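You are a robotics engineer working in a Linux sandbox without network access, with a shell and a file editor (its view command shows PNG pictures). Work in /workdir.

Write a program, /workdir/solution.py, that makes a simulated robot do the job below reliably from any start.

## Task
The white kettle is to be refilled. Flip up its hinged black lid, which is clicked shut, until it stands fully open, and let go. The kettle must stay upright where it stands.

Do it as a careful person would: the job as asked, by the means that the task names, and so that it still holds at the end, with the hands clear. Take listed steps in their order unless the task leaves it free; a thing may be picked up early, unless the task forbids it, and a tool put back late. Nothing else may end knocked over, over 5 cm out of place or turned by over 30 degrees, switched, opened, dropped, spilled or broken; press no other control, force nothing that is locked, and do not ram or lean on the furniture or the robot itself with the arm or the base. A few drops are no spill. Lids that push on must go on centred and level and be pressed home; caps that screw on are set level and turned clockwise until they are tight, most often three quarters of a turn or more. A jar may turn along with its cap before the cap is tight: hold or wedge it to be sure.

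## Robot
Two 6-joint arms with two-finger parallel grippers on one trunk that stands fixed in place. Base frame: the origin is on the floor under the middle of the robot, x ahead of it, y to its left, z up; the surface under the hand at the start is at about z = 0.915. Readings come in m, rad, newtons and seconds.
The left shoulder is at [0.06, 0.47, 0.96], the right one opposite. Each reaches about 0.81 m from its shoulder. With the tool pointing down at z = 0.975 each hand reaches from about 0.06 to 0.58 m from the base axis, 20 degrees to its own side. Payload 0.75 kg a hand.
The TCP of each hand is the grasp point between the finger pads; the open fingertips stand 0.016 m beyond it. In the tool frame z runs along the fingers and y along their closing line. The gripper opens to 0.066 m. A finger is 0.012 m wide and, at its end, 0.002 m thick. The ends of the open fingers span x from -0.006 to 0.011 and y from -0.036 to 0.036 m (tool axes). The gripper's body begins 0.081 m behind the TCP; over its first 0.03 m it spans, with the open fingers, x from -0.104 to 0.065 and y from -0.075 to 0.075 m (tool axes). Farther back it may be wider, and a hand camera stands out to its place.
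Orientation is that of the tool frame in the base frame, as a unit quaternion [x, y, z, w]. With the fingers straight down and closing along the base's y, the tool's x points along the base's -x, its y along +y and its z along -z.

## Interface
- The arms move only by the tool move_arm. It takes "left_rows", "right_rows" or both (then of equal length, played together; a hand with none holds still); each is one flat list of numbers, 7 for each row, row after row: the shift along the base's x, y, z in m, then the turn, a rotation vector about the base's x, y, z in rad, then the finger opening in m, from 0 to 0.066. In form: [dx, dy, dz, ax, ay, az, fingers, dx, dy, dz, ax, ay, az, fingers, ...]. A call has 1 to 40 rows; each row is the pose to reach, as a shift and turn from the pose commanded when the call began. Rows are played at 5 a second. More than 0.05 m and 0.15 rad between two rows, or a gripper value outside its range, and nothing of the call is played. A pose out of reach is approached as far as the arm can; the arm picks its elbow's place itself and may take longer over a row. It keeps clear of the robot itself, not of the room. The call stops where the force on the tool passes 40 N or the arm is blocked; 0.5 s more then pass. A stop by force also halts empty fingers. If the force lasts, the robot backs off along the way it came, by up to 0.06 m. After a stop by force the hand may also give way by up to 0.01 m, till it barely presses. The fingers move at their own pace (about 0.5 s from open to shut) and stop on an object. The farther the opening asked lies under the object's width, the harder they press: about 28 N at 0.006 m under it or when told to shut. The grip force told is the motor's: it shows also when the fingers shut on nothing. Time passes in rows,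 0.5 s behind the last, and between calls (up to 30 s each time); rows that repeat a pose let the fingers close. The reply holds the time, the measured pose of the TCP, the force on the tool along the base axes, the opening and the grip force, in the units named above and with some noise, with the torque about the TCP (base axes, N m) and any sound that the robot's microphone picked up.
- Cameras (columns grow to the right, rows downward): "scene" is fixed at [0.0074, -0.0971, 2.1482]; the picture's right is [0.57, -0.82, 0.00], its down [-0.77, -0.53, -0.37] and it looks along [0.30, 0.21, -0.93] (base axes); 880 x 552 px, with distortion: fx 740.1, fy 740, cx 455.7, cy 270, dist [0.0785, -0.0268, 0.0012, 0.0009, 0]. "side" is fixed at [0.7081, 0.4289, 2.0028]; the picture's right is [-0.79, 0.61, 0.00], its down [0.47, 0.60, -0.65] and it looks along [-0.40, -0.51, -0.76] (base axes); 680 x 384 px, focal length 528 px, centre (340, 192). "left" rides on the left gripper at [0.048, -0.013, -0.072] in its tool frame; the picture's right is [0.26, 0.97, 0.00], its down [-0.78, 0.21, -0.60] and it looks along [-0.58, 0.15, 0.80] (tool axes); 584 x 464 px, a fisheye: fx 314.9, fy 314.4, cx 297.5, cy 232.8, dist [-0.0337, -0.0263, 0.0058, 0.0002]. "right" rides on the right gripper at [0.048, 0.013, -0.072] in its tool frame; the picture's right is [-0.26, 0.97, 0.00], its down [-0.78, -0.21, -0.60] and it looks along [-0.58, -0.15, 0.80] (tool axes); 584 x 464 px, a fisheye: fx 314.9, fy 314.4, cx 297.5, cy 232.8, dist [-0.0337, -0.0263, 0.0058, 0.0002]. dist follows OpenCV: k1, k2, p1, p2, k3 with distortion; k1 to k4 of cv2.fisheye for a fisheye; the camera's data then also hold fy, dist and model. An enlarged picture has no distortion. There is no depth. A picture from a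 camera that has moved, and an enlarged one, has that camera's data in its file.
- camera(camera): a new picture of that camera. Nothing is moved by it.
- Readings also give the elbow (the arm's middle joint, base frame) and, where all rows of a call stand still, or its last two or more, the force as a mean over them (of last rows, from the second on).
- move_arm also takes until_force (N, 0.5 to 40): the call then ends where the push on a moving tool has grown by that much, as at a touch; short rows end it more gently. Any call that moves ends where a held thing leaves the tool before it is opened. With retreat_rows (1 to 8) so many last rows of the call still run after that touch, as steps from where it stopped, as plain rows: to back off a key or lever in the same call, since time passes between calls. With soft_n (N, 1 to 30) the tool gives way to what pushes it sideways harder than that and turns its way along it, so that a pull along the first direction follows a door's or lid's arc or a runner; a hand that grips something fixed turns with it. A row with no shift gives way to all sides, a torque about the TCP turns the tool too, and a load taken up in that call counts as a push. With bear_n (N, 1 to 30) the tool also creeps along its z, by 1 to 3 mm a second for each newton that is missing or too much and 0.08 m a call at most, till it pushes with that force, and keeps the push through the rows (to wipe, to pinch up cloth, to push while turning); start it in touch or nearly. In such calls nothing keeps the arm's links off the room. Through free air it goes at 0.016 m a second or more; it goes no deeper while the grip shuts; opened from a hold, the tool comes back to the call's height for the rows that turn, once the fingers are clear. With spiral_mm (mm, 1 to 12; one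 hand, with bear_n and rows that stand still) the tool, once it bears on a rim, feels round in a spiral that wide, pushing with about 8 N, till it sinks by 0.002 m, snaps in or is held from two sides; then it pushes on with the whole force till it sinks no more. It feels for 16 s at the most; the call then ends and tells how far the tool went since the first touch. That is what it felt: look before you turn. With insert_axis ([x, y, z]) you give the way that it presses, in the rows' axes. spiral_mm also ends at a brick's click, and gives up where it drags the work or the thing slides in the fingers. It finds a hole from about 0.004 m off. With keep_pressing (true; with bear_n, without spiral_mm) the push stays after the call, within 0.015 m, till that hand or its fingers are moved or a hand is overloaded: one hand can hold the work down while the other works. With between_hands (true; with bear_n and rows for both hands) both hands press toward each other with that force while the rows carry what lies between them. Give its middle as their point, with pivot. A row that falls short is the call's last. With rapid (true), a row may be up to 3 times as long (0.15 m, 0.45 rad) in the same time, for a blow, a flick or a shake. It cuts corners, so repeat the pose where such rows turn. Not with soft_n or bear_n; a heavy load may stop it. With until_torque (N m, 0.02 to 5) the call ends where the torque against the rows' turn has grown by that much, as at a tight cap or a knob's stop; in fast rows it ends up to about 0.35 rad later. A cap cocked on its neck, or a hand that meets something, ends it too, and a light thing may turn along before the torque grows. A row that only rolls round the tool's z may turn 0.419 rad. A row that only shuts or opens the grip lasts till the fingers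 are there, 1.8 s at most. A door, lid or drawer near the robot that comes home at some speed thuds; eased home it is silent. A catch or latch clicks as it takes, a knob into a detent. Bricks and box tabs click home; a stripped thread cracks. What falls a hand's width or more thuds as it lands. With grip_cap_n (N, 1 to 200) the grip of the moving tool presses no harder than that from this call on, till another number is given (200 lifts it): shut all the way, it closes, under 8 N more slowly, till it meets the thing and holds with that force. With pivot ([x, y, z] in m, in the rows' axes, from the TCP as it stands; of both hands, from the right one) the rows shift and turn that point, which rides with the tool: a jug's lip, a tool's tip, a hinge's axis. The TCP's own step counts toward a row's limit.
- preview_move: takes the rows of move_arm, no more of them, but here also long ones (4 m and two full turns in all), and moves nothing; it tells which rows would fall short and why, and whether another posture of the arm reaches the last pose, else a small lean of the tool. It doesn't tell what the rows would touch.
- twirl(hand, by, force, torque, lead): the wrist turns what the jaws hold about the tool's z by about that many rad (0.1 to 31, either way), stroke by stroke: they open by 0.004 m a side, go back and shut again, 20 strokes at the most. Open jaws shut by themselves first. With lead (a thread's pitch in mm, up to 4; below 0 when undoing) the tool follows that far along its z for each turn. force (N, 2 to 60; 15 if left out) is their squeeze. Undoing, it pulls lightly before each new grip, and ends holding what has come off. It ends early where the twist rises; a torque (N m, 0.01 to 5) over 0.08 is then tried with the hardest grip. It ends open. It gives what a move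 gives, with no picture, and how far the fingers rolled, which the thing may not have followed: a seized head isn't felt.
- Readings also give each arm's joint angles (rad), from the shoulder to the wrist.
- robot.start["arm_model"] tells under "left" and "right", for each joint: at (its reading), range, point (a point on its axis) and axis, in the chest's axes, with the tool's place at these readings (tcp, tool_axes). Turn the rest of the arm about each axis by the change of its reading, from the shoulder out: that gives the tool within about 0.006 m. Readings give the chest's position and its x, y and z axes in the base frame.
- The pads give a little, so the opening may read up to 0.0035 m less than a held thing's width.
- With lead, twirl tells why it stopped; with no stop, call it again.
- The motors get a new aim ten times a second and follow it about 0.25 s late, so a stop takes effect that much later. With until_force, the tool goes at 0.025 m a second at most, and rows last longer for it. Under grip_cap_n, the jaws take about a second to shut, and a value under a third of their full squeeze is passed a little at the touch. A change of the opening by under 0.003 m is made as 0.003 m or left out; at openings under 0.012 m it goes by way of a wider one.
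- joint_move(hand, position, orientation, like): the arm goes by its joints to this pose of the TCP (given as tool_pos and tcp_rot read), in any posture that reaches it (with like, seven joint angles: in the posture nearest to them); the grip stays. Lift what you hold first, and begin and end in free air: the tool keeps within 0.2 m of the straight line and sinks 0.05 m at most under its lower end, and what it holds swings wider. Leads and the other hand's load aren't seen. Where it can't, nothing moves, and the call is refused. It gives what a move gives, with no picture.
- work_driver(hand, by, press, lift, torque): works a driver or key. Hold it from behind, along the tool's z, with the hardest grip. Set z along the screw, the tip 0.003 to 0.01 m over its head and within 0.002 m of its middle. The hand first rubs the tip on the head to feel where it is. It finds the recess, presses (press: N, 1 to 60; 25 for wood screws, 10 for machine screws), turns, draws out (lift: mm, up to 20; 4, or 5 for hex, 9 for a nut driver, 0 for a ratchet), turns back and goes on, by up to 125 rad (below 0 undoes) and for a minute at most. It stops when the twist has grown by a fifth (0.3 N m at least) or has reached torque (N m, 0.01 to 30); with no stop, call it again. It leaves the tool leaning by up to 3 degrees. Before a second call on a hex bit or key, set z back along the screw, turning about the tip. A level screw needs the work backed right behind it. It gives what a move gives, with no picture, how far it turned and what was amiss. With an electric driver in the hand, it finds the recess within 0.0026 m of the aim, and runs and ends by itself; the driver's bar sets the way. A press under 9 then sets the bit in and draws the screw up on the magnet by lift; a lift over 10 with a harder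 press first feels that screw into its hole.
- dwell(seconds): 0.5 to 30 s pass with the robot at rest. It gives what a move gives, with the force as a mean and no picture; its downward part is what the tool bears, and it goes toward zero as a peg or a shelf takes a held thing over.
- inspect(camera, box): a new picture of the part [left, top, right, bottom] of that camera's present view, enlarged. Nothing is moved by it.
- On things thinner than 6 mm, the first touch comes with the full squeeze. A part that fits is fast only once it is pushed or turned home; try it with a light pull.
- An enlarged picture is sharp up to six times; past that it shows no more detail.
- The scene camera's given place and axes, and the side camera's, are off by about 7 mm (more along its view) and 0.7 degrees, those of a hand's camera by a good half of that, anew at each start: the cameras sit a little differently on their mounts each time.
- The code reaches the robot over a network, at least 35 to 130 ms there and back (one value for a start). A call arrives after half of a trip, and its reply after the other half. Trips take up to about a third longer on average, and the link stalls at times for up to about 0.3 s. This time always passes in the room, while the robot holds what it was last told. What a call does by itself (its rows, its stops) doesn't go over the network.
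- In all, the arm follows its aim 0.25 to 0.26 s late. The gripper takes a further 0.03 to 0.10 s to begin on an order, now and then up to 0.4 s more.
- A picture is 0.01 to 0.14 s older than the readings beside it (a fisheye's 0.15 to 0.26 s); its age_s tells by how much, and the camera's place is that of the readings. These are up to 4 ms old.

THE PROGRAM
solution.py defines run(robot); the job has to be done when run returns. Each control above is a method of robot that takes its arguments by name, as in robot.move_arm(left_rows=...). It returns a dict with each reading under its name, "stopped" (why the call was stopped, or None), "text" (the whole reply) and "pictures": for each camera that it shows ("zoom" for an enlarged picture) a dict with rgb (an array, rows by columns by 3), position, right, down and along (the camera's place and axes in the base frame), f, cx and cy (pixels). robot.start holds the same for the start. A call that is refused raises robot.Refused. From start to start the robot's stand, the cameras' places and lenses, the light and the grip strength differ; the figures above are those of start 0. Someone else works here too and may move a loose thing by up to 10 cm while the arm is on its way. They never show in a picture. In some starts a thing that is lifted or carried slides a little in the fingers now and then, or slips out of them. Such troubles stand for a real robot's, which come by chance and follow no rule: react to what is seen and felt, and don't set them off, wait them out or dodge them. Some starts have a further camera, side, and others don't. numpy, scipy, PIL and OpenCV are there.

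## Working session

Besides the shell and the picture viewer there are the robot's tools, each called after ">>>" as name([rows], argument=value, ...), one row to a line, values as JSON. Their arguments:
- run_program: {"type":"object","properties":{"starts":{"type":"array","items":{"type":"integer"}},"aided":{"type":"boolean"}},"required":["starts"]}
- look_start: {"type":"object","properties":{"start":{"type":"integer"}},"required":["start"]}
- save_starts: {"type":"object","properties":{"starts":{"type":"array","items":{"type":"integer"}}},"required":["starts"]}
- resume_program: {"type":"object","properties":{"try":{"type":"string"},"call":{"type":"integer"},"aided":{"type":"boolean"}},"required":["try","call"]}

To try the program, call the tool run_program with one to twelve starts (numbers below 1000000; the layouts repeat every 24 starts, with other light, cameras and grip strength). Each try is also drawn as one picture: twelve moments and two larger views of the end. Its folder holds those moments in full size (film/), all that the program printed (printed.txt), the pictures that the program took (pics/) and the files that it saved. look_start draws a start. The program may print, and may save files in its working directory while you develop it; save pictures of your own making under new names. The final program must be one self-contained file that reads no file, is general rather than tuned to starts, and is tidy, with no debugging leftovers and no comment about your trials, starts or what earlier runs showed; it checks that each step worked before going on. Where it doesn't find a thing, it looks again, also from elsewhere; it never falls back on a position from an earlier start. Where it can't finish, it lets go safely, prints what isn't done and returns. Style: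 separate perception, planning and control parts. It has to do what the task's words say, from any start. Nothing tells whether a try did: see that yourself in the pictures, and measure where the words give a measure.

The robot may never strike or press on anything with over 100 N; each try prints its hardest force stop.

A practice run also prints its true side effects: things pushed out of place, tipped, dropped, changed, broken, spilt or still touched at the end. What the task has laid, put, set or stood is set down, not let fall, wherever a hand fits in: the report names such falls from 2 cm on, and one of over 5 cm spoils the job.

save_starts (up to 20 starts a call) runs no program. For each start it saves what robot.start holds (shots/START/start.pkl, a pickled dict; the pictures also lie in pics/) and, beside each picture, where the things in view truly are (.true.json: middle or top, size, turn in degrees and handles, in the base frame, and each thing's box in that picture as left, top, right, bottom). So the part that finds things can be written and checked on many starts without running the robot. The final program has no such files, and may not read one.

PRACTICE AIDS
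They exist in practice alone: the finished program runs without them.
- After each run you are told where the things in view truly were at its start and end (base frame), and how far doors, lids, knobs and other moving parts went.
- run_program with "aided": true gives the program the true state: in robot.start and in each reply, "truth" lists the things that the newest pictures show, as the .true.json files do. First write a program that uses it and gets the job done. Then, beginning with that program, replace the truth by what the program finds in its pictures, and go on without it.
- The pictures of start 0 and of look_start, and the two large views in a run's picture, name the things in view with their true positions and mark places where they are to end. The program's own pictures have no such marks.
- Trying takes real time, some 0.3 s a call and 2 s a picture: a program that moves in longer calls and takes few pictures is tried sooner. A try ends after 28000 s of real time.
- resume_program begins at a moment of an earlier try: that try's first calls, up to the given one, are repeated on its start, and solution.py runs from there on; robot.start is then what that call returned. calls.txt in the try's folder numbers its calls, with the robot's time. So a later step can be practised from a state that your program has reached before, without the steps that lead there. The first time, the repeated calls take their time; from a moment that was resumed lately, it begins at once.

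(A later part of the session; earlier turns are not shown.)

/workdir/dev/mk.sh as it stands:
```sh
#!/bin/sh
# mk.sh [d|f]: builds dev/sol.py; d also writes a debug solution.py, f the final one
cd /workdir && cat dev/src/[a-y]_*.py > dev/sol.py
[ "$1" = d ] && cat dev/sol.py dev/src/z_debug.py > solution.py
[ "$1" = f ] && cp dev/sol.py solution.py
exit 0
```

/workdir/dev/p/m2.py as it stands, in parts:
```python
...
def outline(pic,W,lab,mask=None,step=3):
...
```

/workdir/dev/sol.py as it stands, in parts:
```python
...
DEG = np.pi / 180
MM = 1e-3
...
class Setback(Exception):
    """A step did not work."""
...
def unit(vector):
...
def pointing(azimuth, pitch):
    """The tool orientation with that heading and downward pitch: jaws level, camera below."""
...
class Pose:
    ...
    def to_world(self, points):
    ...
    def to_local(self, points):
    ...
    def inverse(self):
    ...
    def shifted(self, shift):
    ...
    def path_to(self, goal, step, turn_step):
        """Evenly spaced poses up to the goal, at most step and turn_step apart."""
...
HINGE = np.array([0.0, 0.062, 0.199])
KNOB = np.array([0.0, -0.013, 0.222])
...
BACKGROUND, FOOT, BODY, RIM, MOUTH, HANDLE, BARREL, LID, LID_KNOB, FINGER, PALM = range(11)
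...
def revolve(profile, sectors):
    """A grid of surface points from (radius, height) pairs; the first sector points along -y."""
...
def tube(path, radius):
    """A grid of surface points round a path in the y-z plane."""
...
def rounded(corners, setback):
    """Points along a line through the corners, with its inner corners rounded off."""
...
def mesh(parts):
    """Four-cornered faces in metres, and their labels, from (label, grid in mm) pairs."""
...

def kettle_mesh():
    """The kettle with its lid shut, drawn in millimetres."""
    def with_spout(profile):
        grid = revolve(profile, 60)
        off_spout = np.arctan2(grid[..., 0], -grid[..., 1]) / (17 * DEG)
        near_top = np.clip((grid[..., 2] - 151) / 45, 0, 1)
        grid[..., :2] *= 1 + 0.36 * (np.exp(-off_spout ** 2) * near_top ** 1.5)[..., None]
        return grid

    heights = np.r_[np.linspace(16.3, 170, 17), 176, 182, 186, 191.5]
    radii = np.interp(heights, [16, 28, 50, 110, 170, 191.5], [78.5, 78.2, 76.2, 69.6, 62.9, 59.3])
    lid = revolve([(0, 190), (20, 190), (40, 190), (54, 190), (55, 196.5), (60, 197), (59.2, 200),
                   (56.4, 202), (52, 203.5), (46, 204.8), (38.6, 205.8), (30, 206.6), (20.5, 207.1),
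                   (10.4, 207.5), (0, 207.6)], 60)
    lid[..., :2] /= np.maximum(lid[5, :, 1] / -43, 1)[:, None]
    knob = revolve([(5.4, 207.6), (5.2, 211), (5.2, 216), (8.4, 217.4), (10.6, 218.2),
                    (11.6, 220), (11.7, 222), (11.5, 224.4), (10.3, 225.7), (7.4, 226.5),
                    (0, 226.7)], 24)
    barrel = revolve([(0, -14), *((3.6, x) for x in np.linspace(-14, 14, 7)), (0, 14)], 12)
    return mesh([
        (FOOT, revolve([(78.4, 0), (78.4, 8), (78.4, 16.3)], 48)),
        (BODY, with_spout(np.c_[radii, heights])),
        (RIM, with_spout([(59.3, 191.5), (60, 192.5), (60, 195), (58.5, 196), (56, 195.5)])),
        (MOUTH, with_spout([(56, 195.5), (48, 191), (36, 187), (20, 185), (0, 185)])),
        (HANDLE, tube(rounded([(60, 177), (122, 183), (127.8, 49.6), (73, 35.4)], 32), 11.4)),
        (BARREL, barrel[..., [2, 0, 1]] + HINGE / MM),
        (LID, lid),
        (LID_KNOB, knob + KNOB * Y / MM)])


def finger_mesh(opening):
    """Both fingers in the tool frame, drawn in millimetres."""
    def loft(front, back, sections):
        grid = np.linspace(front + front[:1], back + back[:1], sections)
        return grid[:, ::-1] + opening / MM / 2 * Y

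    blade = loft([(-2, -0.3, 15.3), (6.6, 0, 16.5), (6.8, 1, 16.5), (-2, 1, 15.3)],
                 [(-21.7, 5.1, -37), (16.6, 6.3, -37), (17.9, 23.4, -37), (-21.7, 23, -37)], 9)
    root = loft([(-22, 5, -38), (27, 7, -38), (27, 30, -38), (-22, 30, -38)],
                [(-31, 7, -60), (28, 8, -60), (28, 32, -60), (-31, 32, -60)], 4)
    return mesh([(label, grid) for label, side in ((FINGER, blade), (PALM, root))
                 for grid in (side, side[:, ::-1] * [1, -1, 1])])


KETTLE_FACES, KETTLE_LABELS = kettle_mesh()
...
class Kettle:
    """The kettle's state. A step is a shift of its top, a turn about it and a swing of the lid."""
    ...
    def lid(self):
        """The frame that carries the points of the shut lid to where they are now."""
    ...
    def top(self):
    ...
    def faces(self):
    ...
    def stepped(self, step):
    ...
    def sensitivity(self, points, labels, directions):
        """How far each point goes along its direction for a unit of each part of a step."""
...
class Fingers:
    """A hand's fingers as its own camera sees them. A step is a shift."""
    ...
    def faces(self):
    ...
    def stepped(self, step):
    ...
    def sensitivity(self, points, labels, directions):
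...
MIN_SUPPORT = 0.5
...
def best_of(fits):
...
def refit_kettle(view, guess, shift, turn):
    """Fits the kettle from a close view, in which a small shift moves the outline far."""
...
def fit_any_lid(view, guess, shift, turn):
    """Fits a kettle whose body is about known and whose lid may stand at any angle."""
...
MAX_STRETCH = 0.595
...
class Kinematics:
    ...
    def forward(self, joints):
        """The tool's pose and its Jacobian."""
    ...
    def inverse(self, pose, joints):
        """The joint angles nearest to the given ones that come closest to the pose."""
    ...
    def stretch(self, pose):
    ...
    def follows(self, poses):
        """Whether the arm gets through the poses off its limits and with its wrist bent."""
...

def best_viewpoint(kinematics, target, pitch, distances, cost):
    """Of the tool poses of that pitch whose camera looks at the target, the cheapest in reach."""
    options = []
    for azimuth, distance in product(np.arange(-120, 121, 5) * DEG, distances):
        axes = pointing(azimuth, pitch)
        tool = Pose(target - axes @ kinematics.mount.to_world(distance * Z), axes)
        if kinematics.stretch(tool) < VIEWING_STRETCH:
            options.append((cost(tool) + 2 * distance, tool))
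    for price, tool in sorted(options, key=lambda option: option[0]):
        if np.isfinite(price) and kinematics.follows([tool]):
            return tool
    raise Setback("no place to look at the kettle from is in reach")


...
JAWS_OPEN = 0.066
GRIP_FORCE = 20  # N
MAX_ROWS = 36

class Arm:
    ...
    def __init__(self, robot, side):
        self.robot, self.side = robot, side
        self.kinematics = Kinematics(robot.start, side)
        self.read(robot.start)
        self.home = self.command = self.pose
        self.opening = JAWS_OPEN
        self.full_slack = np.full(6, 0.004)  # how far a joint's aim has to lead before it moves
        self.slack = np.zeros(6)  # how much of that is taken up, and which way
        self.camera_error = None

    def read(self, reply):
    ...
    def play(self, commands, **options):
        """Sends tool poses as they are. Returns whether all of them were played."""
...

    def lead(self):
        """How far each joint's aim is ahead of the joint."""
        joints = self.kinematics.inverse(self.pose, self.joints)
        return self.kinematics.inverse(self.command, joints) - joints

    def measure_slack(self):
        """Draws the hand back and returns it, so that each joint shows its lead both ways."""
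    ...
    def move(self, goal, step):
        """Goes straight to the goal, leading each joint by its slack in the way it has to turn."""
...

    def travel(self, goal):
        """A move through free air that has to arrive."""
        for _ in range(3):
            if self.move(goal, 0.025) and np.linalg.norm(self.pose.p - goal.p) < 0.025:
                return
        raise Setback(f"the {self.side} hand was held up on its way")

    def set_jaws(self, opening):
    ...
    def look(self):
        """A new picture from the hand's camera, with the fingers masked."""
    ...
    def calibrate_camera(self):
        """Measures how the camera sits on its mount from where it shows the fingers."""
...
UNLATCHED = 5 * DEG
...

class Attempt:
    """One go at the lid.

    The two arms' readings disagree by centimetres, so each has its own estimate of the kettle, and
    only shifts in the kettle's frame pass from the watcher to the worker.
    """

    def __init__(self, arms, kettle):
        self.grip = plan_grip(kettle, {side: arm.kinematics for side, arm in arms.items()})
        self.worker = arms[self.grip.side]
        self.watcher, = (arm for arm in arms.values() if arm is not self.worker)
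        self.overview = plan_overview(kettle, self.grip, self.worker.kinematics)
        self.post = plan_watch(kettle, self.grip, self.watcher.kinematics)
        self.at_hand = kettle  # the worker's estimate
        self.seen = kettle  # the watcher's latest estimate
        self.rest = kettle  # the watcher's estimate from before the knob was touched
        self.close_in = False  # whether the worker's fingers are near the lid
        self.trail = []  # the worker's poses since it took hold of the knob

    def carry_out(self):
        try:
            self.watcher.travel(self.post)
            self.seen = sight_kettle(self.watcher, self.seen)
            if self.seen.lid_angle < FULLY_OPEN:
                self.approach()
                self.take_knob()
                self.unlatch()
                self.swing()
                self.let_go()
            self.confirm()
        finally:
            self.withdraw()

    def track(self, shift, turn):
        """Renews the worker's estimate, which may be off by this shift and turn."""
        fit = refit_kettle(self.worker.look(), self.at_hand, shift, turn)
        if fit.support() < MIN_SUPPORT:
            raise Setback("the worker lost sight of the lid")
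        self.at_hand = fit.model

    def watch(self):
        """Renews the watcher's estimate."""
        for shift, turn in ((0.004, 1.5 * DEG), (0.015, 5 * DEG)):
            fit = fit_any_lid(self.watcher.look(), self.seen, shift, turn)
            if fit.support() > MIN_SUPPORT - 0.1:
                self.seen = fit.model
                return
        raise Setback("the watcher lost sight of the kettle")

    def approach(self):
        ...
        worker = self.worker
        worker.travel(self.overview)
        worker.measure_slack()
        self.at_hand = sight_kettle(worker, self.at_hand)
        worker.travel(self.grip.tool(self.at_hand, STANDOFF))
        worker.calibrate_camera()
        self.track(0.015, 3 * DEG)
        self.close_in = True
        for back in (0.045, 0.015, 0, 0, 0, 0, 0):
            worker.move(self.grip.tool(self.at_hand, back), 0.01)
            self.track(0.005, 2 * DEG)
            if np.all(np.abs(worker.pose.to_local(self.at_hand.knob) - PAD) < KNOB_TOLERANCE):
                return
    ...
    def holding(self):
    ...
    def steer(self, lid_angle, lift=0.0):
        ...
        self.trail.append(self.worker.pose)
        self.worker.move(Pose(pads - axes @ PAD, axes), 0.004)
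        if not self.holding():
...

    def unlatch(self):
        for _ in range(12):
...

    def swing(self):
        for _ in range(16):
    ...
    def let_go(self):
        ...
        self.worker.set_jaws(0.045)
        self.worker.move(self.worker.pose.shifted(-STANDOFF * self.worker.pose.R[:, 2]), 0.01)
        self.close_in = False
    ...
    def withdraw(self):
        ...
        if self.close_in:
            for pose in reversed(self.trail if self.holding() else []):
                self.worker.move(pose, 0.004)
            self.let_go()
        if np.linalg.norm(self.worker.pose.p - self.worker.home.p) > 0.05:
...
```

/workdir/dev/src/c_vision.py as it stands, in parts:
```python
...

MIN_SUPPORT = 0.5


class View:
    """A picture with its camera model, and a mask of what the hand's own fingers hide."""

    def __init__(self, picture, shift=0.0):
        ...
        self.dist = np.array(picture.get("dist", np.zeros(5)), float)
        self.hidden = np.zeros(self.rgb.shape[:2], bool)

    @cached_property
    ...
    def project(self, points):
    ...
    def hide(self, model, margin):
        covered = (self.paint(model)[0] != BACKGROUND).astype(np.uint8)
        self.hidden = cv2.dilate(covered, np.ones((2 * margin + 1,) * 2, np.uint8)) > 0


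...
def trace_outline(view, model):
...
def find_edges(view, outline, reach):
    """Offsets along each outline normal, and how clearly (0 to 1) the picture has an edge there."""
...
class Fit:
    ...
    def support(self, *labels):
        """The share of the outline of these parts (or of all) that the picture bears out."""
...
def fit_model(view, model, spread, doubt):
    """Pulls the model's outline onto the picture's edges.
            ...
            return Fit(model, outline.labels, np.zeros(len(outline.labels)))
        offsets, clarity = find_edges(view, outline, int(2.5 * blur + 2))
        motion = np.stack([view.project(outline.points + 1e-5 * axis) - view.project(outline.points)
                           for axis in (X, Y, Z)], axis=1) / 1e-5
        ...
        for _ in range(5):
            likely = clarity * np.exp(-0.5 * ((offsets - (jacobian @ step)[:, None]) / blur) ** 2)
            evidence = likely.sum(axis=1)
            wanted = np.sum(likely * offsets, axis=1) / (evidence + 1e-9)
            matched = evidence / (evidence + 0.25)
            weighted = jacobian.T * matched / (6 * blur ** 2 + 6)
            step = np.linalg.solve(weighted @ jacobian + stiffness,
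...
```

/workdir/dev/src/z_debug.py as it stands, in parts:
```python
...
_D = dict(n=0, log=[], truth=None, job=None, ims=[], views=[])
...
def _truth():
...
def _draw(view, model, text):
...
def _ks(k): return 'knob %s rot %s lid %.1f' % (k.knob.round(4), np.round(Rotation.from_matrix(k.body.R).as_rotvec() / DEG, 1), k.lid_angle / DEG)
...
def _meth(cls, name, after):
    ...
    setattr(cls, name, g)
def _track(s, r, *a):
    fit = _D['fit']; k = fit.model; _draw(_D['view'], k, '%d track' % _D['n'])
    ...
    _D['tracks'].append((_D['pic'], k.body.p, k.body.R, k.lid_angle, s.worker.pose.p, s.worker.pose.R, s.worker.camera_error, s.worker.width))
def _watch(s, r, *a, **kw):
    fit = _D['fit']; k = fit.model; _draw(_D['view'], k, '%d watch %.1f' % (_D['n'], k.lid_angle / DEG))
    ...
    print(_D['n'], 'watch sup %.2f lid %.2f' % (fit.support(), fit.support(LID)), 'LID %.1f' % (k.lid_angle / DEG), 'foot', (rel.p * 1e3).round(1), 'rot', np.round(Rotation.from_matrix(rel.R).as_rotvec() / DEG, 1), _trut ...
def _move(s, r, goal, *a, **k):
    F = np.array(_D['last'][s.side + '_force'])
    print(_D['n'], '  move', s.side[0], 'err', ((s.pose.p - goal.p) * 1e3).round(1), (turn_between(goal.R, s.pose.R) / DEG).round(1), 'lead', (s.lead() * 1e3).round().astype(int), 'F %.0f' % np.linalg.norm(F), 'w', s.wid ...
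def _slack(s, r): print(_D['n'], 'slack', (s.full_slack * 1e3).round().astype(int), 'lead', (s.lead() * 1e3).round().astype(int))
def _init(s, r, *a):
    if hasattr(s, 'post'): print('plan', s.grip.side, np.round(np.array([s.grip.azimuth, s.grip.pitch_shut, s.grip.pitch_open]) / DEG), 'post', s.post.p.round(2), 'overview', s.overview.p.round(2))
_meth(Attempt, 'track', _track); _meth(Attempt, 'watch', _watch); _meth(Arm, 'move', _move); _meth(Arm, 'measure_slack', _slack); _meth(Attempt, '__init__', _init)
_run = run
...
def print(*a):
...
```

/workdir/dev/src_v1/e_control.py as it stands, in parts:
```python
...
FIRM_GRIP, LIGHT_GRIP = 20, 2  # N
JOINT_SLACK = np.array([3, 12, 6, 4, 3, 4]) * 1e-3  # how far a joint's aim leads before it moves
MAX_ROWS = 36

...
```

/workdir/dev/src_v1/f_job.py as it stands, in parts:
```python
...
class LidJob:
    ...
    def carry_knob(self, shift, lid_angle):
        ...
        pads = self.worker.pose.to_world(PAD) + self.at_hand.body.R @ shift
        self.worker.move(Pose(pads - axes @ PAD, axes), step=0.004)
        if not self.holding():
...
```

View /workdir/dev/v.png

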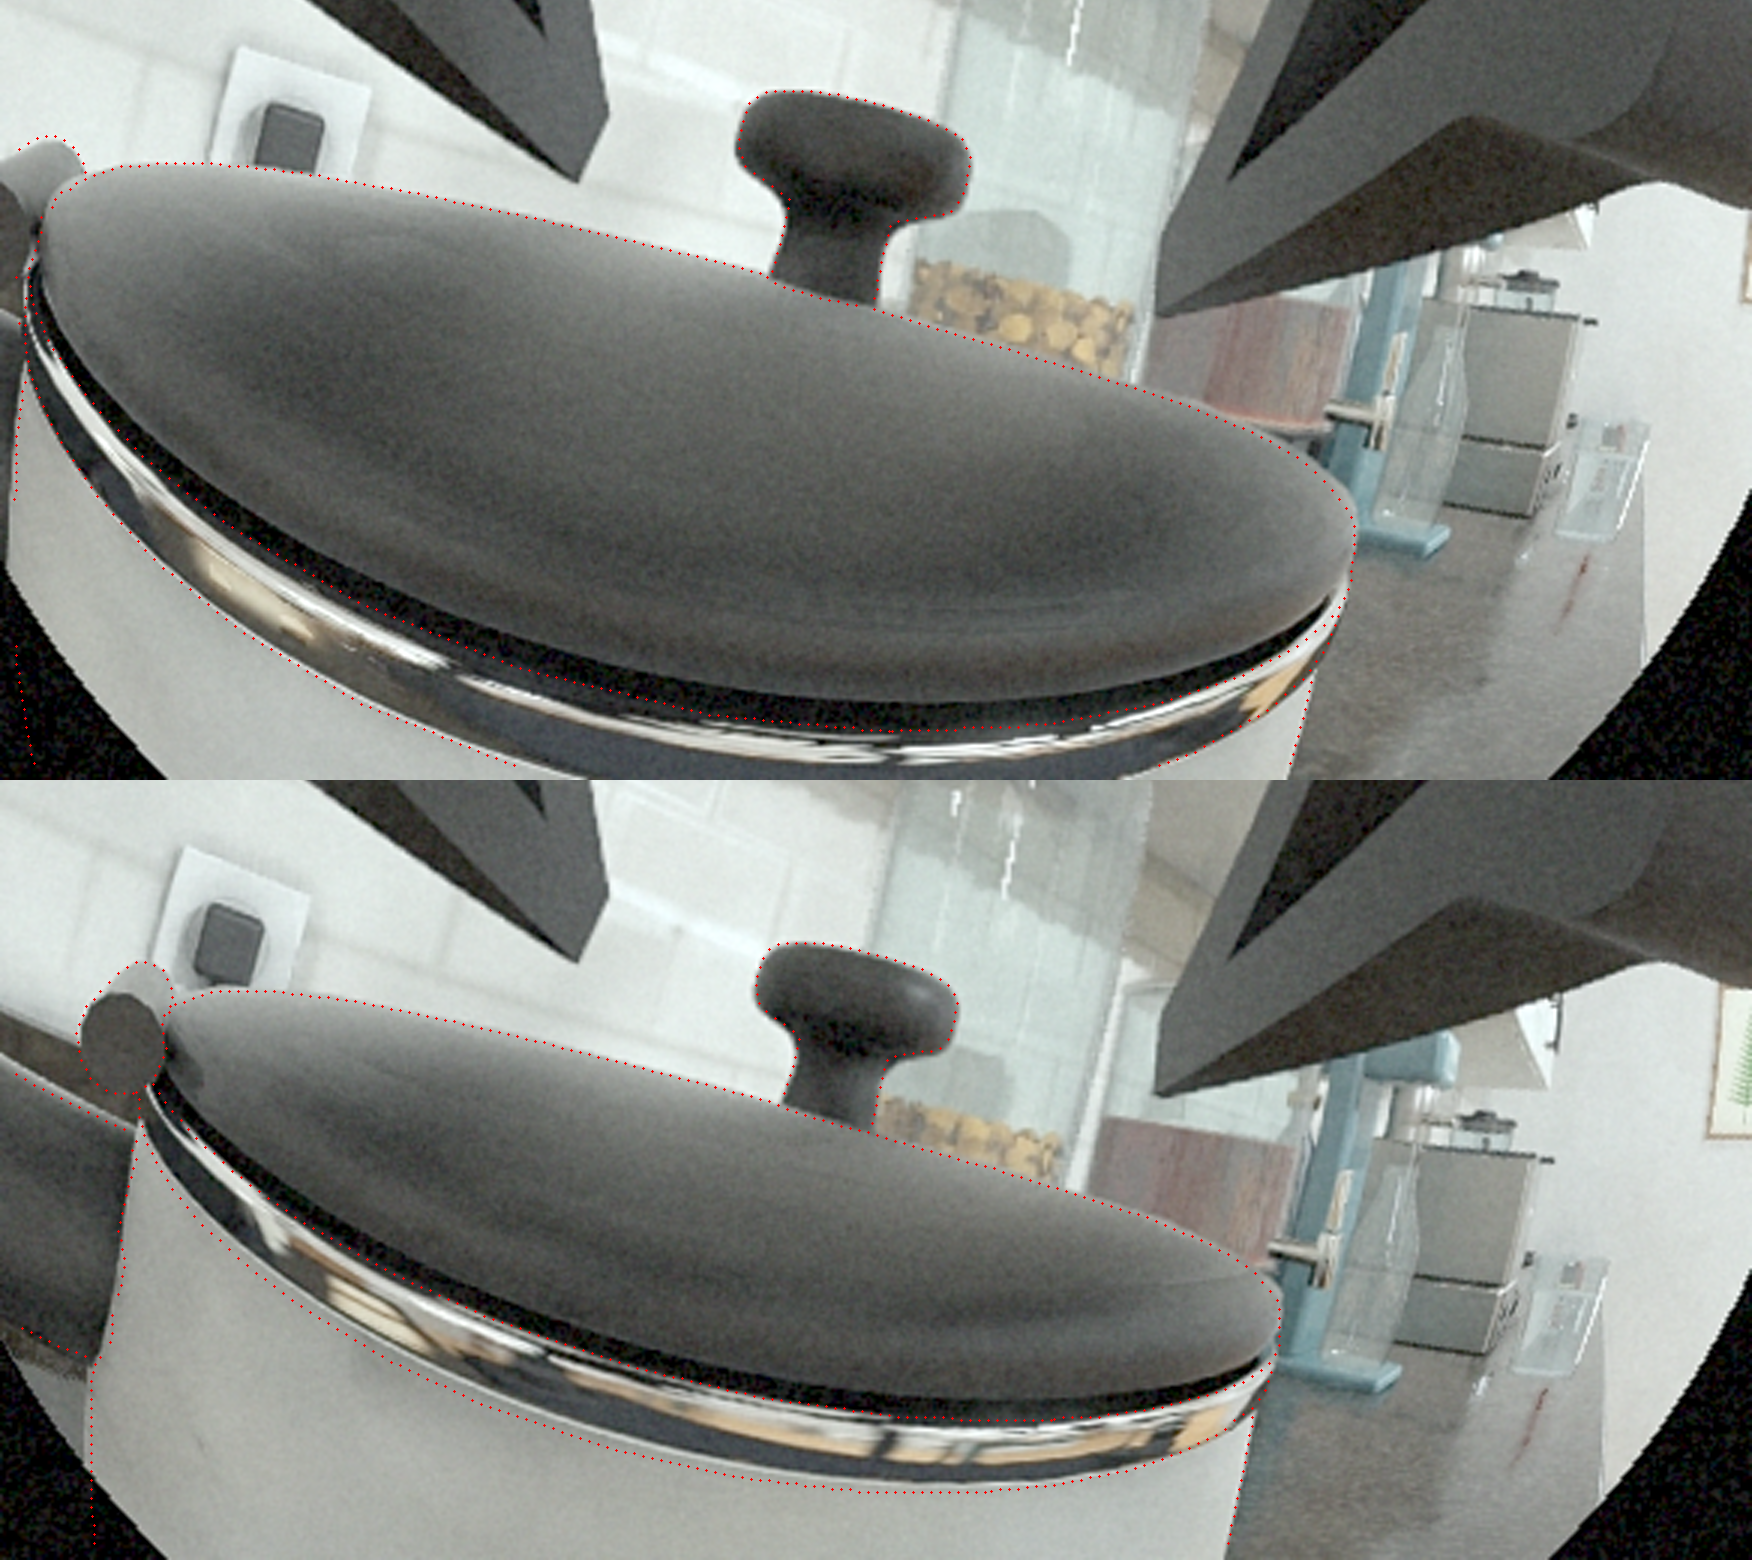

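```bash
cd /workdir; python3 - <<'E'
def sub(f,a,b):
    s=open(f).read(); assert s.count(a)==1,(f,a); open(f,'w').write(s.replace(a,b))
f='dev/src/c_vision.py'
sub(f,'''MIN_SUPPORT = 0.5
''','''MIN_SUPPORT = 0.5
SHAPE_ERROR = 0.25 * MM
IMAGE_CIRCLE = 0.93  # a fisheye's picture is black beyond this many focal lengths from its centre
''')
sub(f,'''        self.hidden = cv2.dilate(covered, np.ones((2 * margin + 1,) * 2, np.uint8)) > 0
''','''        self.hidden |= cv2.dilate(covered, np.ones((2 * margin + 1,) * 2, np.uint8)) > 0
''')
sub(f,'''        self.hidden = np.zeros(self.rgb.shape[:2], bool)
''','''        rows, columns = np.indices(self.rgb.shape[:2])
        off_centre = np.hypot(columns - self.centre[0], rows - self.centre[1]) / self.focal[0]
        self.hidden = self.fisheye & (off_centre > IMAGE_CIRCLE)
''')
sub(f,'''and a mask of what the hand's own fingers hide."""''','''and a mask of where it doesn't show the room."""''')
sub(f,'''        offsets, clarity = find_edges(view, outline, int(2.5 * blur + 2))
''','''        scale = view.focal[0] / np.linalg.norm(outline.points - view.camera.p, axis=1)
        leeway = np.hypot(blur, scale * SHAPE_ERROR)
        offsets, clarity = find_edges(view, outline, int(2.5 * leeway.max() + 2))
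''')
sub(f,'''            likely = clarity * np.exp(-0.5 * ((offsets - (jacobian @ step)[:, None]) / blur) ** 2)
''','''            misses = (offsets - (jacobian @ step)[:, None]) / leeway[:, None]
            likely = clarity * np.exp(-0.5 * misses ** 2)
''')
sub(f,'''(6 * blur ** 2 + 6)''','''(6 * leeway ** 2 + 6)''')
E
sh dev/mk.sh
cat > dev/refine.py <<'E'
import sys,pickle,glob; sys.path.insert(0,'dev')
import sol; from sol import *
from scipy.spatial import cKDTree
np.set_printoptions(suppress=True,precision=1,linewidth=200)
P0=dict(lid=[(0,190),(20,190),(40,190),(54,190),(55,197.6),(59.6,198),(59.2,200),(56.4,202),(52,203.5),(46,204.8),(38.6,205.8),(30,206.6),(20.5,207.1),(10.4,207.5),(0,207.6)],
 knob=[(5.4,207.2),(5.2,211),(5.2,216),(8.4,217.4),(10.6,218.2),(11.6,220),(11.7,222),(11.5,224.4),(10.3,225.7),(7.4,226.5),(0,226.7)],
 rim=[(59.3,192),(60,192.8),(60,195),(58.5,196),(56,195.5)],body=[78.5,78.2,76.2,69.6,62.9],misc=[-43,62,199,3.6,14,78.4,16.3,36,17,45,15],handle=[60,177,122,183,127.8,49.6,73,35.4,32,11.4])
P0={k:np.array(v,float) for k,v in P0.items()}
SD=dict(lid=np.c_[[0,0,0,2,1,.7,.5,.3,.1,.1,.1,.1,.1,.1,0],[0,0,0,2,.5,.7,.7,.7,.7,.7,.7,.7,.7,.7,.7]],knob=np.c_[[.4]*10+[0],[0,0,.3,.3,.3,.1,0,.1,.3,.3,.3]],rim=np.c_[[.5]*4+[0],[.7,.3,.3,.3,0]],body=np.ones(5)*.7,misc=np.array([1.5,.5,.5,.3,1,.7,.7,2,1,4,1]),handle=np.array([0,1,1,1,1,1,0,1,3,.5]))
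def build(P):
    chord,hy,hz,br,bl,fr,fh,sp,sw,sh,se=P['misc'];h=P['handle'];top=P['rim'][0]
    def with_spout(profile):
        grid=revolve(profile,60);off=np.arctan2(grid[...,0],-grid[...,1])/(sw*DEG);nt=np.clip((grid[...,2]-196+sh)/sh,0,1)
        grid[...,:2]*=1+sp/100*(np.exp(-off**2)*nt**(se/10))[...,None];return grid
    heights=np.r_[np.linspace(fh,170,17),176,182,186,top[1]];radii=np.interp(heights,[16,28,50,110,170,top[1]],[*P['body'],top[0]])
    L=P['lid'].copy();L[:3,1]=L[3,1];lid=revolve(L,60);lid[...,:2]/=np.maximum(lid[5,:,1]/chord,1)[:,None]
    barrel=revolve([(0,-bl),*((br,x) for x in np.linspace(-bl,bl,7)),(0,bl)],12)
    sol.HINGE=np.array([0,hy,hz])*MM
    sol.KETTLE_FACES,sol.KETTLE_LABELS=mesh([(FOOT,revolve([(fr,0),(fr,8),(fr,fh)],48)),(BODY,with_spout(np.c_[radii,heights])),(RIM,with_spout(P['rim'])),(MOUTH,with_spout([(56,195.5),(48,191),(36,187),(20,185),(0,185)])),
      (HANDLE,tube(rounded(h[:8].reshape(4,2),h[8]),h[9])),(BARREL,barrel[...,[2,0,1]]+sol.HINGE/MM),(LID,lid),(LID_KNOB,revolve(P['knob'],24)+KNOB*Y/MM)])
keys=[(k,i) for k in P0 for i in np.ndindex(P0[k].shape) if SD[k][i]>0];sd=np.array([SD[k][i] for k,i in keys])
def mk(x):
    P={k:v.copy() for k,v in P0.items()}
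    for (k,i),d in zip(keys,x):P[k][i]+=d
    return P
V=[]
for d in sys.argv[1:]:
    last=None
    for j,(pic,p,R,a,tl,tk,wp,wR) in enumerate(pickle.load(open(d+'/views.pkl','rb'))):
        if tl is None or (last is not None and abs(tl['now']-last)<4): continue
        last=tl['now'];v=View(pic);v.hide(Fingers(Pose(wp,wR),.066),16);V.append([v,Kettle(Pose(p,R),tl['now']*DEG)])
    if glob.glob(d+'/tracks.pkl'):
        for j,(pic,p,R,a,tp,tR,ce,w) in enumerate(pickle.load(open(d+'/tracks.pkl','rb'))):
            if d.endswith('017_start5') and j>10: continue
            v=View(pic,tR@ce);v.hide(Fingers(Pose(tp,tR),w),4);V.append([v,Kettle(Pose(p,R),0.)])
print(len(V),len(keys));x=np.zeros(len(keys));n=len(x)
for it in range(9):
    build(mk(x));s=[]
    for v in V: f=fit_model(v[0],v[1],[.003]*3+[.03]*3+[1e-5],3 if it==0 else 1.3);v[1]=f.model;s.append(f.support())
    base=[v[1].faces()[0].mean(1) for v in V];O=[trace_outline(*v) for v in V];near=[]
    for b,o in zip(base,O): near.append(cKDTree(np.c_[b,sol.KETTLE_LABELS]).query(np.c_[o.points,o.labels])[1])
    Js=[np.zeros((len(o.pixels),n,3)) for o in O]
    for j in range(n):
        e=x.copy();e[j]+=.01;build(mk(e))
        for v,b,ne,J in zip(V,base,near,Js):
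            c=sol.KETTLE_FACES[ne].mean(1);J[:,j]=(np.where((sol.KETTLE_LABELS[ne]>=LID)[:,None],v[1].lid.to_world(c),v[1].body.to_world(c))-b[ne])/.01
    build(mk(x));A=np.diag(1/sd**2);g=-x/sd**2
    for (view,k),o,J in zip(V,O,Js):
        lee=np.hypot(1.3,view.focal[0]/np.linalg.norm(o.points-view.camera.p,axis=1)*(.4 if it<4 else .25)*MM);off,cl=find_edges(view,o,int(2.5*lee.max()+2))
        D=np.sum(np.stack([view.project(o.points+1e-5*a)-view.project(o.points) for a in(X,Y,Z)],1)/1e-5*o.normals[:,None],2)
        Jp=k.sensitivity(o.points,o.labels,D)[:,:6];Jx=np.einsum('nkj,nj->nk',J,D)
        li=cl*np.exp(-.5*(off/lee[:,None])**2);ev=li.sum(1);m=(li*off).sum(1)/(ev+1e-9);w=ev/(ev+.25)/(4*lee**2)
        H=np.linalg.inv(Jp.T*w@Jp+np.eye(6)*100);B=Jx.T*w@Jp
        A+=Jx.T*w@Jx-B@H@B.T;g+=Jx.T*w@m-B@H@(Jp.T*w@m)
    x+=np.linalg.solve(A,g);print(it,'%.3f'%np.mean(s),'%.3f'%min(s),flush=True)
for k,v in mk(x).items(): print(k,v.round(1).tolist())
E
python3 dev/refine.py runs/016_start3 runs/017_start3 runs/017_start5
```

```text
36 73
0 0.610 0.585
1 0.645 0.594
2 0.658 0.598
3 0.659 0.602
4 0.660 0.597
5 0.660 0.598
6 0.660 0.599
7 0.659 0.597
8 0.660 0.597
lid [[0.0, 190.0], [20.0, 190.0], [40.0, 190.0], [53.5, 192.4], [54.7, 197.6], [59.3, 195.8], [60.0, 199.1], [56.8, 202.5], [52.0, 203.8], [46.0, 205.1], [38.6, 205.9], [30.0, 207.0], [20.5, 207.4], [10.4, 208.0], [0.0, 207.2]]
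knob [[5.6, 207.2], [5.1, 211.0], [5.4, 215.7], [8.9, 217.1], [10.8, 218.2], [11.9, 220.0], [11.9, 222.0], [11.4, 224.4], [10.0, 225.8], [7.3, 226.2], [0.0, 226.5]]
rim [[59.7, 192.1], [60.1, 192.6], [60.3, 195.5], [59.1, 197.0], [56.0, 195.5]]
body [78.7, 78.7, 76.5, 71.0, 63.8]
misc [-41.0, 62.3, 198.8, 3.6, 14.7, 77.1, 16.0, 35.3, 15.3, 43.0, 16.0]
handle [60.0, 176.6, 122.0, 183.2, 127.2, 51.0, 73.0, 37.1, 34.7, 11.9]
```

```bash
cd /workdir; python3 - <<'E'
f='dev/src/b_models.py'; s=open(f).read()
a=s.index('def kettle_mesh'); b=s.index('def finger_mesh')
s=s[:a]+'''def kettle_mesh():
    """The kettle with its lid shut, drawn in millimetres."""
    def with_spout(profile):
        grid = revolve(profile, 60)
        off_spout = np.arctan2(grid[..., 0], -grid[..., 1]) / (15.5 * DEG)
        near_top = np.clip((grid[..., 2] - 153) / 43, 0, 1)
        grid[..., :2] *= 1 + 0.355 * (np.exp(-off_spout ** 2) * near_top ** 1.6)[..., None]
        return grid

    heights = np.r_[np.linspace(16, 170, 17), 176, 182, 186, 192.1]
    radii = np.interp(heights, [16, 28, 50, 110, 170, 192.1], [78.6, 78.6, 76.5, 70.7, 63.6, 59.7])
    lid = revolve([(0, 192.4), (20, 192.4), (40, 192.4), (53.5, 192.4), (54.7, 196.4),
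                   (59.3, 196.4), (60, 199.1), (56.8, 202.4), (52, 203.8), (46, 205), (38.6, 206),
                   (30, 206.9), (20.5, 207.5), (10.4, 207.9), (0, 208)], 60)
    lid[..., :2] /= np.maximum(lid[5, :, 1] / -41, 1)[:, None]  # cut straight across at the spout
    knob = revolve([(5.6, 207.2), (5.1, 211), (5.4, 215.7), (8.9, 217.1), (10.8, 218.2),
                    (11.8, 220), (11.9, 222), (11.4, 224.4), (10, 225.7), (7.3, 226.3),
                    (0, 226.5)], 24)
    barrel = revolve([(0, -14.5), *((3.6, x) for x in np.linspace(-14.5, 14.5, 7)), (0, 14.5)], 12)
    return mesh([
        (FOOT, revolve([(77.5, 0), (77.5, 8), (77.5, 16)], 48)),
        (BODY, with_spout(np.c_[radii, heights])),
        (RIM, with_spout([(59.7, 192.1), (60.2, 192.8), (60.3, 195.5), (59, 196.6), (56, 195.5)])),
        (MOUTH, with_spout([(56, 195.5), (48, 191), (36, 187), (20, 185), (0, 185)])),
        (HANDLE, tube(rounded([(60, 176.6), (122, 183.2), (127.2, 51), (73, 37)], 34), 11.8)),
        (BARREL, barrel[..., [2, 0, 1]] + HINGE / MM),
        (LID, lid),
        (LID_KNOB, knob + KNOB * Y / MM)])


'''+s[b:]
open(f,'w').write(s)
E
sh dev/mk.sh
cat > dev/t_fit.py <<'E'
import sys,pickle,glob,time; sys.path.insert(0,'dev')
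from sol import *
np.set_printoptions(suppress=True,precision=1,linewidth=200); rng=np.random.default_rng(0)
for d in sys.argv[1:]:
    out=[]
    for j,(pic,p,R,a,tl,tk,wp,wR) in enumerate(pickle.load(open(d+'/views.pkl','rb'))):
        if tl is None or (tl['now']<1 and j>1): continue
        v=View(pic);v.hide(Fingers(Pose(wp,wR),.066),16);f=fit_any_lid(v,Kettle(Pose(p,R)),.004,1.5*DEG);out.append('%.0f:%+.1f'%(tl['now'],f.model.lid_angle/DEG-tl['now']))
    print(d,*out)
    if glob.glob(d+'/tracks.pkl'):
        prev=None
        for j,(pic,p,R,a,tp,tR,ce,w) in enumerate(pickle.load(open(d+'/tracks.pkl','rb'))):
            v=View(pic,tR@ce);v.hide(Fingers(Pose(tp,tR),w),4);k=Kettle(Pose(p,R));T=Pose(tp,tR)
            if T.to_local(k.knob)[2]<.012: k=prev
            t=time.time();F=[refit_kettle(v,k.stepped(np.r_[rng.normal(size=3)*.002,rng.normal(size=3)*.01,0]),.005,1.5*DEG) for _ in range(3)];prev=F[0].model
            print('  ',j,*['%s %.2f %.2f'%(T.to_local(f.model.knob)*1e3,f.support(),f.support(LID_KNOB)) for f in F],Rotation.from_matrix(prev.body.R).as_rotvec()/DEG,'%.1fs'%((time.time()-t)/3))
E
python3 dev/t_fit.py runs/016_start3 runs/017_start3 runs/017_start5
```

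```text
runs/016_start3 -0:-0.6 -0:-0.3 3:-0.7 3:-1.2 5:-0.1 17:-0.2 27:-0.5 36:-0.1 43:+0.3 54:-0.0 63:-0.2 69:+0.0 77:-0.1 81:-0.3 81:-0.3 80:-0.3 81:-0.1 82:-0.6
runs/017_start3 -0:-0.8 -0:-0.2 5:-0.7 19:-0.3 33:-0.4 46:+0.4 58:-1.4 70:+0.2 80:-1.4 81:-0.3 82:-0.2
   0 [  4.9   4.1 100.7] 0.67 0.58 [  4.9   4.1 100.7] 0.67 0.58 [  5.    4.1 100.7] 0.68 0.58 [ 0.2 -1.2 -1.2] 0.5s
   1 [-4.4 -0.4 49.9] 0.67 0.71 [-4.5 -0.4 49.9] 0.67 0.71 [-4.4 -0.4 49.9] 0.67 0.71 [ 0.2 -1.2 -1.4] 0.6s
   2 [ 3.2 -0.3 20.6] 0.70 0.72 [ 3.2 -0.2 20.6] 0.70 0.72 [ 3.2 -0.3 20.6] 0.70 0.72 [-0.  -1.7  0.2] 0.7s
   3 [2.9 2.3 6.6] 0.72 0.72 [2.8 2.3 6.7] 0.71 0.72 [2.7 2.4 6.9] 0.71 0.72 [-0.1 -1.6 -1.5] 0.7s
   4 [ 3.7 -0.5  5.8] 0.70 0.72 [ 3.9 -0.5  5.6] 0.70 0.72 [ 3.8 -0.4  5.8] 0.70 0.72 [-0.3 -1.7 -1.8] 0.7s
runs/017_start5 -0:-0.2 -0:-0.1
   0 [-5.9 11.  89.5] 0.67 0.61 [-5.9 11.  89.6] 0.67 0.61 [-5.9 10.9 89.6] 0.67 0.61 [-2.3  3.8  0.4] 0.5s
   1 [ 0.4  2.  49.8] 0.69 0.70 [ 0.4  2.  49.9] 0.69 0.70 [ 0.4  1.9 49.9] 0.69 0.70 [-2.5  3.6  0.6] 0.6s
   2 [-0.5 -0.3 21.1] 0.71 0.72 [-0.5 -0.3 21.2] 0.71 0.72 [-0.5 -0.3 21.1] 0.71 0.72 [-2.5  3.6  1.3] 0.7s
   3 [1.2 1.1 5.3] 0.71 0.73 [1.3 1.1 5.2] 0.72 0.73 [1.3 1.1 5.2] 0.71 0.73 [-2.8  3.1  1.4] 0.7s
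   4 [-2.3 10.3 93.7] 0.70 0.64 [-2.3 10.3 93.7] 0.69 0.64 [-2.3 10.3 94.1] 0.69 0.63 [-2.7  3.4 -0.7] 0.5s
   5 [-0.8  1.8 50.2] 0.71 0.69 [-0.8  1.8 50.2] 0.70 0.69 [-0.8  1.8 50.2] 0.70 0.69 [-2.8  3.5 -0.7] 0.6s
   6 [ 0.   0.1 20.4] 0.71 0.72 [ 0.   0.1 20.4] 0.70 0.72 [ 0.1  0.1 20.4] 0.70 0.72 [-2.7  3.2 -0. ] 0.7s
   7 [2.8 0.6 5.4] 0.71 0.72 [2.7 0.7 5.4] 0.71 0.72 [2.6 0.7 5.7] 0.70 0.72 [-2.9  3.1 -0.7] 0.7s
   8 [-6.1 12.6 95.5] 0.69 0.66 [-6.  12.7 95.5] 0.69 0.66 [-6.  12.6 95.3] 0.69 0.66 [-2.3  3.8 -0.9] 0.6s
   9 [-0.9  1.5 49.3] 0.70 0.71 [-0.9  1.5 49.2] 0.70 0.71 [-0.9  1.5 49.3] 0.70 0.71 [-2.4  3.7 -0.3] 0.6s
   10 [ 0.2  1.2 21.5] 0.69 0.72 [ 0.2  1.2 21.5] 0.69 0.72 [ 0.2  1.1 21.5] 0.69 0.72 [-2.5  3.4 -1.3] 0.7s
   11 [-0.3  0.3  5.2] 0.70 0.72 [-0.3  0.3  5.2] 0.70 0.72 [-0.3  0.3  5.1] 0.70 0.72 [-2.6  3.2 -1. ] 0.7s
   12 [-9.1 11.8 93.1] 0.69 0.68 [-9.1 11.7 93.1] 0.69 0.68 [-9.1 11.8 93. ] 0.69 0.67 [-2.3  3.8 -1.2] 0.5s
   13 [ 1.   1.2 49.9] 0.70 0.71 [ 1.   1.2 49.9] 0.69 0.71 [ 1.   1.2 50. ] 0.69 0.71 [-2.5  3.6 -0.7] 0.6s
   14 [-0.1  0.3 21.5] 0.70 0.72 [-0.1  0.3 21.5] 0.69 0.72 [-0.1  0.3 21.5] 0.70 0.72 [-2.6  3.4 -1.5] 0.7s
   15 [1.7 1.9 7.4] 0.71 0.72 [1.6 1.9 7.4] 0.71 0.72 [1.6 2.  7.5] 0.71 0.72 [-2.6  3.2 -2. ] 0.7s
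   16 [-7.  11.9 94.9] 0.69 0.67 [-7.  11.9 95. ] 0.69 0.67 [-7.  11.9 95. ] 0.69 0.67 [-2.3  3.8 -1. ] 0.5s
   17 [ 0.7  1.3 50. ] 0.70 0.71 [ 0.7  1.4 49.9] 0.70 0.71 [ 0.7  1.2 49.9] 0.70 0.71 [-2.5  3.7 -0.8] 0.6s
   18 [ 1.6  0.4 20.9] 0.70 0.72 [ 1.6  0.4 20.9] 0.70 0.72 [ 1.6  0.4 20.8] 0.70 0.72 [-2.7  3.4 -1.2] 0.7s
   19 [-0.4  0.4  6.2] 0.69 0.72 [-0.5  0.4  6.3] 0.69 0.72 [-0.4  0.4  6.2] 0.69 0.72 [-2.6  3.2 -0.7] 0.7s
```

```bash
cd /workdir; python3 - <<'E'
def sub(f,a,b):
    s=open(f).read(); assert s.count(a)==1,(f,a); open(f,'w').write(s.replace(a,b))
f='dev/src/e_control.py'; s=open(f).read()
a=s.index('    def lead(self)'); b=s.index('    def travel(')
s=s[:a]+'''    def move(self, *goals, step=0.01):
        """Goes straight from goal to goal, leading each joint by its slack in the way it turns."""
        joints = self.kinematics.inverse(self.pose, self.joints)
        if not self.strained:
            self.sag = self.kinematics.inverse(self.command, joints) - joints - self.slack
        self.strained = False
        commands = []
        for start, goal in zip([self.pose, *goals], goals):
            for pose in start.path_to(goal, step, 0.08):
                before, joints = joints, self.kinematics.inverse(pose, joints)
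                self.slack = np.clip(self.slack + 8 * (joints - before), -JOINT_SLACK, JOINT_SLACK)
                commands.append(self.kinematics.forward(joints + self.sag + self.slack)[0])
        return self.play(commands + commands[-1:])

    def strain(self, shift):
        """Shifts the aim against something that holds the tool; the next move takes that back."""
        self.strained = True
        goal = self.command.shifted(shift)
        return self.play(self.command.path_to(goal, 0.002, np.inf) + [goal])

'''+s[b:]
s=s.replace('''        self.full_slack = np.full(6, 0.004)  # how far a joint's aim has to lead before it moves
        self.slack = np.zeros(6)  # how much of that is taken up, and which way
''','''        self.sag = np.zeros(6)  # how far each joint hangs behind its aim in free air
        self.slack = np.zeros(6)  # how much of each joint's slack is taken up, and which way
        self.strained = False
''').replace("self.move(goal, 0.025)","self.move(goal, step=0.025)").replace('''MAX_ROWS = 36''','''JOINT_SLACK = np.array([3, 12, 6, 4, 3, 4]) * 1e-3  # how far a joint's aim leads before it moves
MAX_ROWS = 36''')
open(f,'w').write(s)
sub('dev/src/d_plan.py','''def best_viewpoint(''','''def plan_hold(kettle, kinematics):
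    """The pose, in the kettle's frame, in which shut fingers lie across the spout's rim."""
    for azimuth in np.arange(45, 136, 15) * DEG:
        axes = pointing(azimuth, 26 * DEG)
        hold = Pose(IN_SPOUT - axes @ FINGERTIP, axes)
        tool = kettle.body @ hold
        if kinematics.stretch(tool) < MAX_STRETCH and kinematics.follows([tool]):
            return hold
    return None


def best_viewpoint(''')
sub('dev/src/d_plan.py','''WRIST = ''','''FINGERTIP = np.array([0.007, 0.0, 0.016])  # its lower corner, in the tool frame
IN_SPOUT = np.array([0.003, -0.053, 0.191])  # where that corner is to lie in the kettle's frame
WRIST = ''')
f='dev/src/f_job.py'; s=open(f).read()
s=s.replace('watcher','helper').replace("        worker.measure_slack()\n","")
a=s.index('    def track('); b=s.index('    def watch(')
s=s[:a]+s[b:]
s=s.replace('''class Attempt:''','''def track_kettle(arm, expected, shift, turn):
    """The kettle as this arm's camera finds it, within about this shift and turn of the estimate."""
    fit = refit_kettle(arm.look(), expected, shift, turn)
    if fit.support() < MIN_SUPPORT:
        raise Setback(f"the {arm.side} camera lost sight of the kettle")
    return fit.model


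class Attempt:''')
s=s.replace("self.track(0.015, 3 * DEG)","self.at_hand = track_kettle(worker, self.at_hand, 0.015, 3 * DEG)").replace("self.track(0.005, 2 * DEG)","self.at_hand = track_kettle(worker, self.at_hand, 0.005, 1.5 * DEG)")
s=s.replace("back), 0.01)","back))").replace("R[:, 2]), 0.01)","R[:, 2]))").replace("axes), 0.004)","axes), step=0.004)")
s=s.replace('''            for pose in reversed(self.trail if self.holding() else []):
                self.worker.move(pose, 0.004)
''','''            if self.trail and self.holding():
                self.worker.move(*reversed(self.trail), step=0.004)
''')
s=s.replace('''        self.at_hand = kettle  #''','''        self.hold = plan_hold(kettle, self.helper.kinematics)
        self.at_hand = kettle  #''')
s=s.replace('''            self.seen = sight_kettle''','''            self.helper.calibrate_camera()
            self.seen = sight_kettle''')
s=s.replace('''                self.unlatch()
''','''                self.hold_down()
                self.unlatch()
                self.stand_back()
''')
a=s.index('    def unlatch('); b=s.index('    def swing(')
s=s[:a]+'''    def hold_down(self):
        """Lays the helper's shut fingers on the spout's rim and bears down on it."""
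        helper, kettle = self.helper, self.seen
        helper.set_jaws(0.0)
        above = self.hold.shifted(0.02 * Z)
        helper.travel(kettle.body @ above.shifted(-0.05 * above.R[:, 2]))
        kettle = track_kettle(helper, kettle, 0.015, 3 * DEG)
        for _ in range(4):
            helper.move(kettle.body @ above)
            kettle = track_kettle(helper, kettle, 0.005, 1.5 * DEG)
            if np.linalg.norm((kettle.body.to_local(helper.pose.p) - above.p)[:2]) < 0.003:
                break
        else:
            raise Setback("the fingers did not get over the spout")
        helper.move(kettle.body @ self.hold, step=0.004)
        for _ in range(3):
            helper.strain(-0.004 * kettle.body.R[:, 2])
            print("   rel hold", ((kettle.body.to_local(helper.pose.p) - self.hold.p) * 1e3).round(1))
        self.above = kettle.body @ above
        track_kettle(helper, kettle, 0.005, 1.5 * DEG)

    def unlatch(self):
        worker, start = self.worker, self.worker.pose
        way = unit(replace(self.at_hand, lid_angle=UNLATCHED).knob - self.at_hand.knob)
        self.trail.append(start)
        worker.move(start.shifted(0.004 * way), step=0.002)
        for _ in range(20):
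            print("   rise", (worker.pose.p - start.p) @ way)
            if not self.holding():
                raise Setback("the knob slipped out of the fingers")
            if (worker.pose.p - start.p) @ way > 0.007:
                worker.strained = False
                return
            worker.strain(0.003 * way)
        raise Setback("the catch did not give")

    def stand_back(self):
        self.helper.move(self.above, self.above.shifted(-0.05 * self.above.R[:, 2]))
        self.helper.opening = JAWS_OPEN
        self.helper.travel(self.post)
        self.watch()

'''+s[b:]
open(f,'w').write(s)
f='dev/src/z_debug.py'; s=open(f).read()
a=s.index('def _track('); b=s.index('def _watch(')
s=s[:a]+'''_track_kettle = track_kettle
def track_kettle(arm, *a):
    try: return _track_kettle(arm, *a)
    finally:
        fit = _D['fit']; k = fit.model; _draw(_D['view'], k, '%d track' % _D['n'])
        print(_D['n'], 'track', arm.side[0], 'sup %.2f knob %.2f' % (fit.support(), fit.support(LID_KNOB)), _ks(k), 'in tool', (arm.pose.to_local(k.knob) * 1e3).round(1), _truth())
        _D['tracks'].append((_D['pic'], k.body.p, k.body.R, k.lid_angle, arm.pose.p, arm.pose.R, arm.camera_error, arm.width))
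def _lead(s):
    q = s.kinematics.inverse(s.pose, s.joints); return ((s.kinematics.inverse(s.command, q) - q) * 1e3).round().astype(int)
def _strain(s, r, *a): print(_D['n'], '  strain', s.side[0], s.pose.p.round(4), 'lead', _lead(s), 'F', _D['last'][s.side + '_force'], 'w', s.width, _truth())
'''+s[b:]
s=s.replace('watcher','helper').replace("(s.lead() * 1e3).round().astype(int), 'F","_lead(s), 'F").replace("def _move(s, r, goal, *a, **k):\n","def _move(s, r, *a, **k):\n    goal = a[-1]\n").replace("_meth(Attempt, 'track', _track); ","").replace("_meth(Arm, 'measure_slack', _slack)","_meth(Arm, 'strain', _strain)")
s='\n'.join(l for l in s.split('\n') if not l.startswith('def _slack'))
open(f,'w').write(s)
E
sh dev/mk.sh d; cat > dev/t_fing.py <<'E'
import sys,pickle; sys.path.insert(0,'dev')
from sol import *
np.set_printoptions(suppress=True,precision=1,linewidth=200)
for d in sys.argv[1:]:
    V=pickle.load(open(d+'/views.pkl','rb'))
    for pic,p,R,a,tl,tk,wp,wR in V[::6]:
        v=View(pic);T=Pose(wp,wR);F=Fingers(T,.066);across=v.camera.R[:,:2]*.004
        f=best_of(fit_model(v,F.stepped(across@o),[.004]*3,8) for o in product((-1,0,1),repeat=2));print(d,T.to_local(f.model.tool.p)*1e3,'%.2f'%f.support())
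E
python3 dev/t_fing.py runs/017_start3 runs/017_start5
```

```text
runs/017_start3 [ 2.3  6.1 -5. ] 0.49
runs/017_start3 [ 2.2  6.4 -4.7] 0.48
runs/017_start3 [ 2.1  6.7 -4.3] 0.46
runs/017_start5 [  0.4   3.4 -10. ] 0.48
runs/017_start5 [ 0.3  3.8 -9.2] 0.48
runs/017_start5 [ 0.9  3.6 -9.9] 0.52
runs/017_start5 [ 0.9  4.1 -9.4] 0.52
runs/017_start5 [ 1.   4.2 -9.1] 0.51
```

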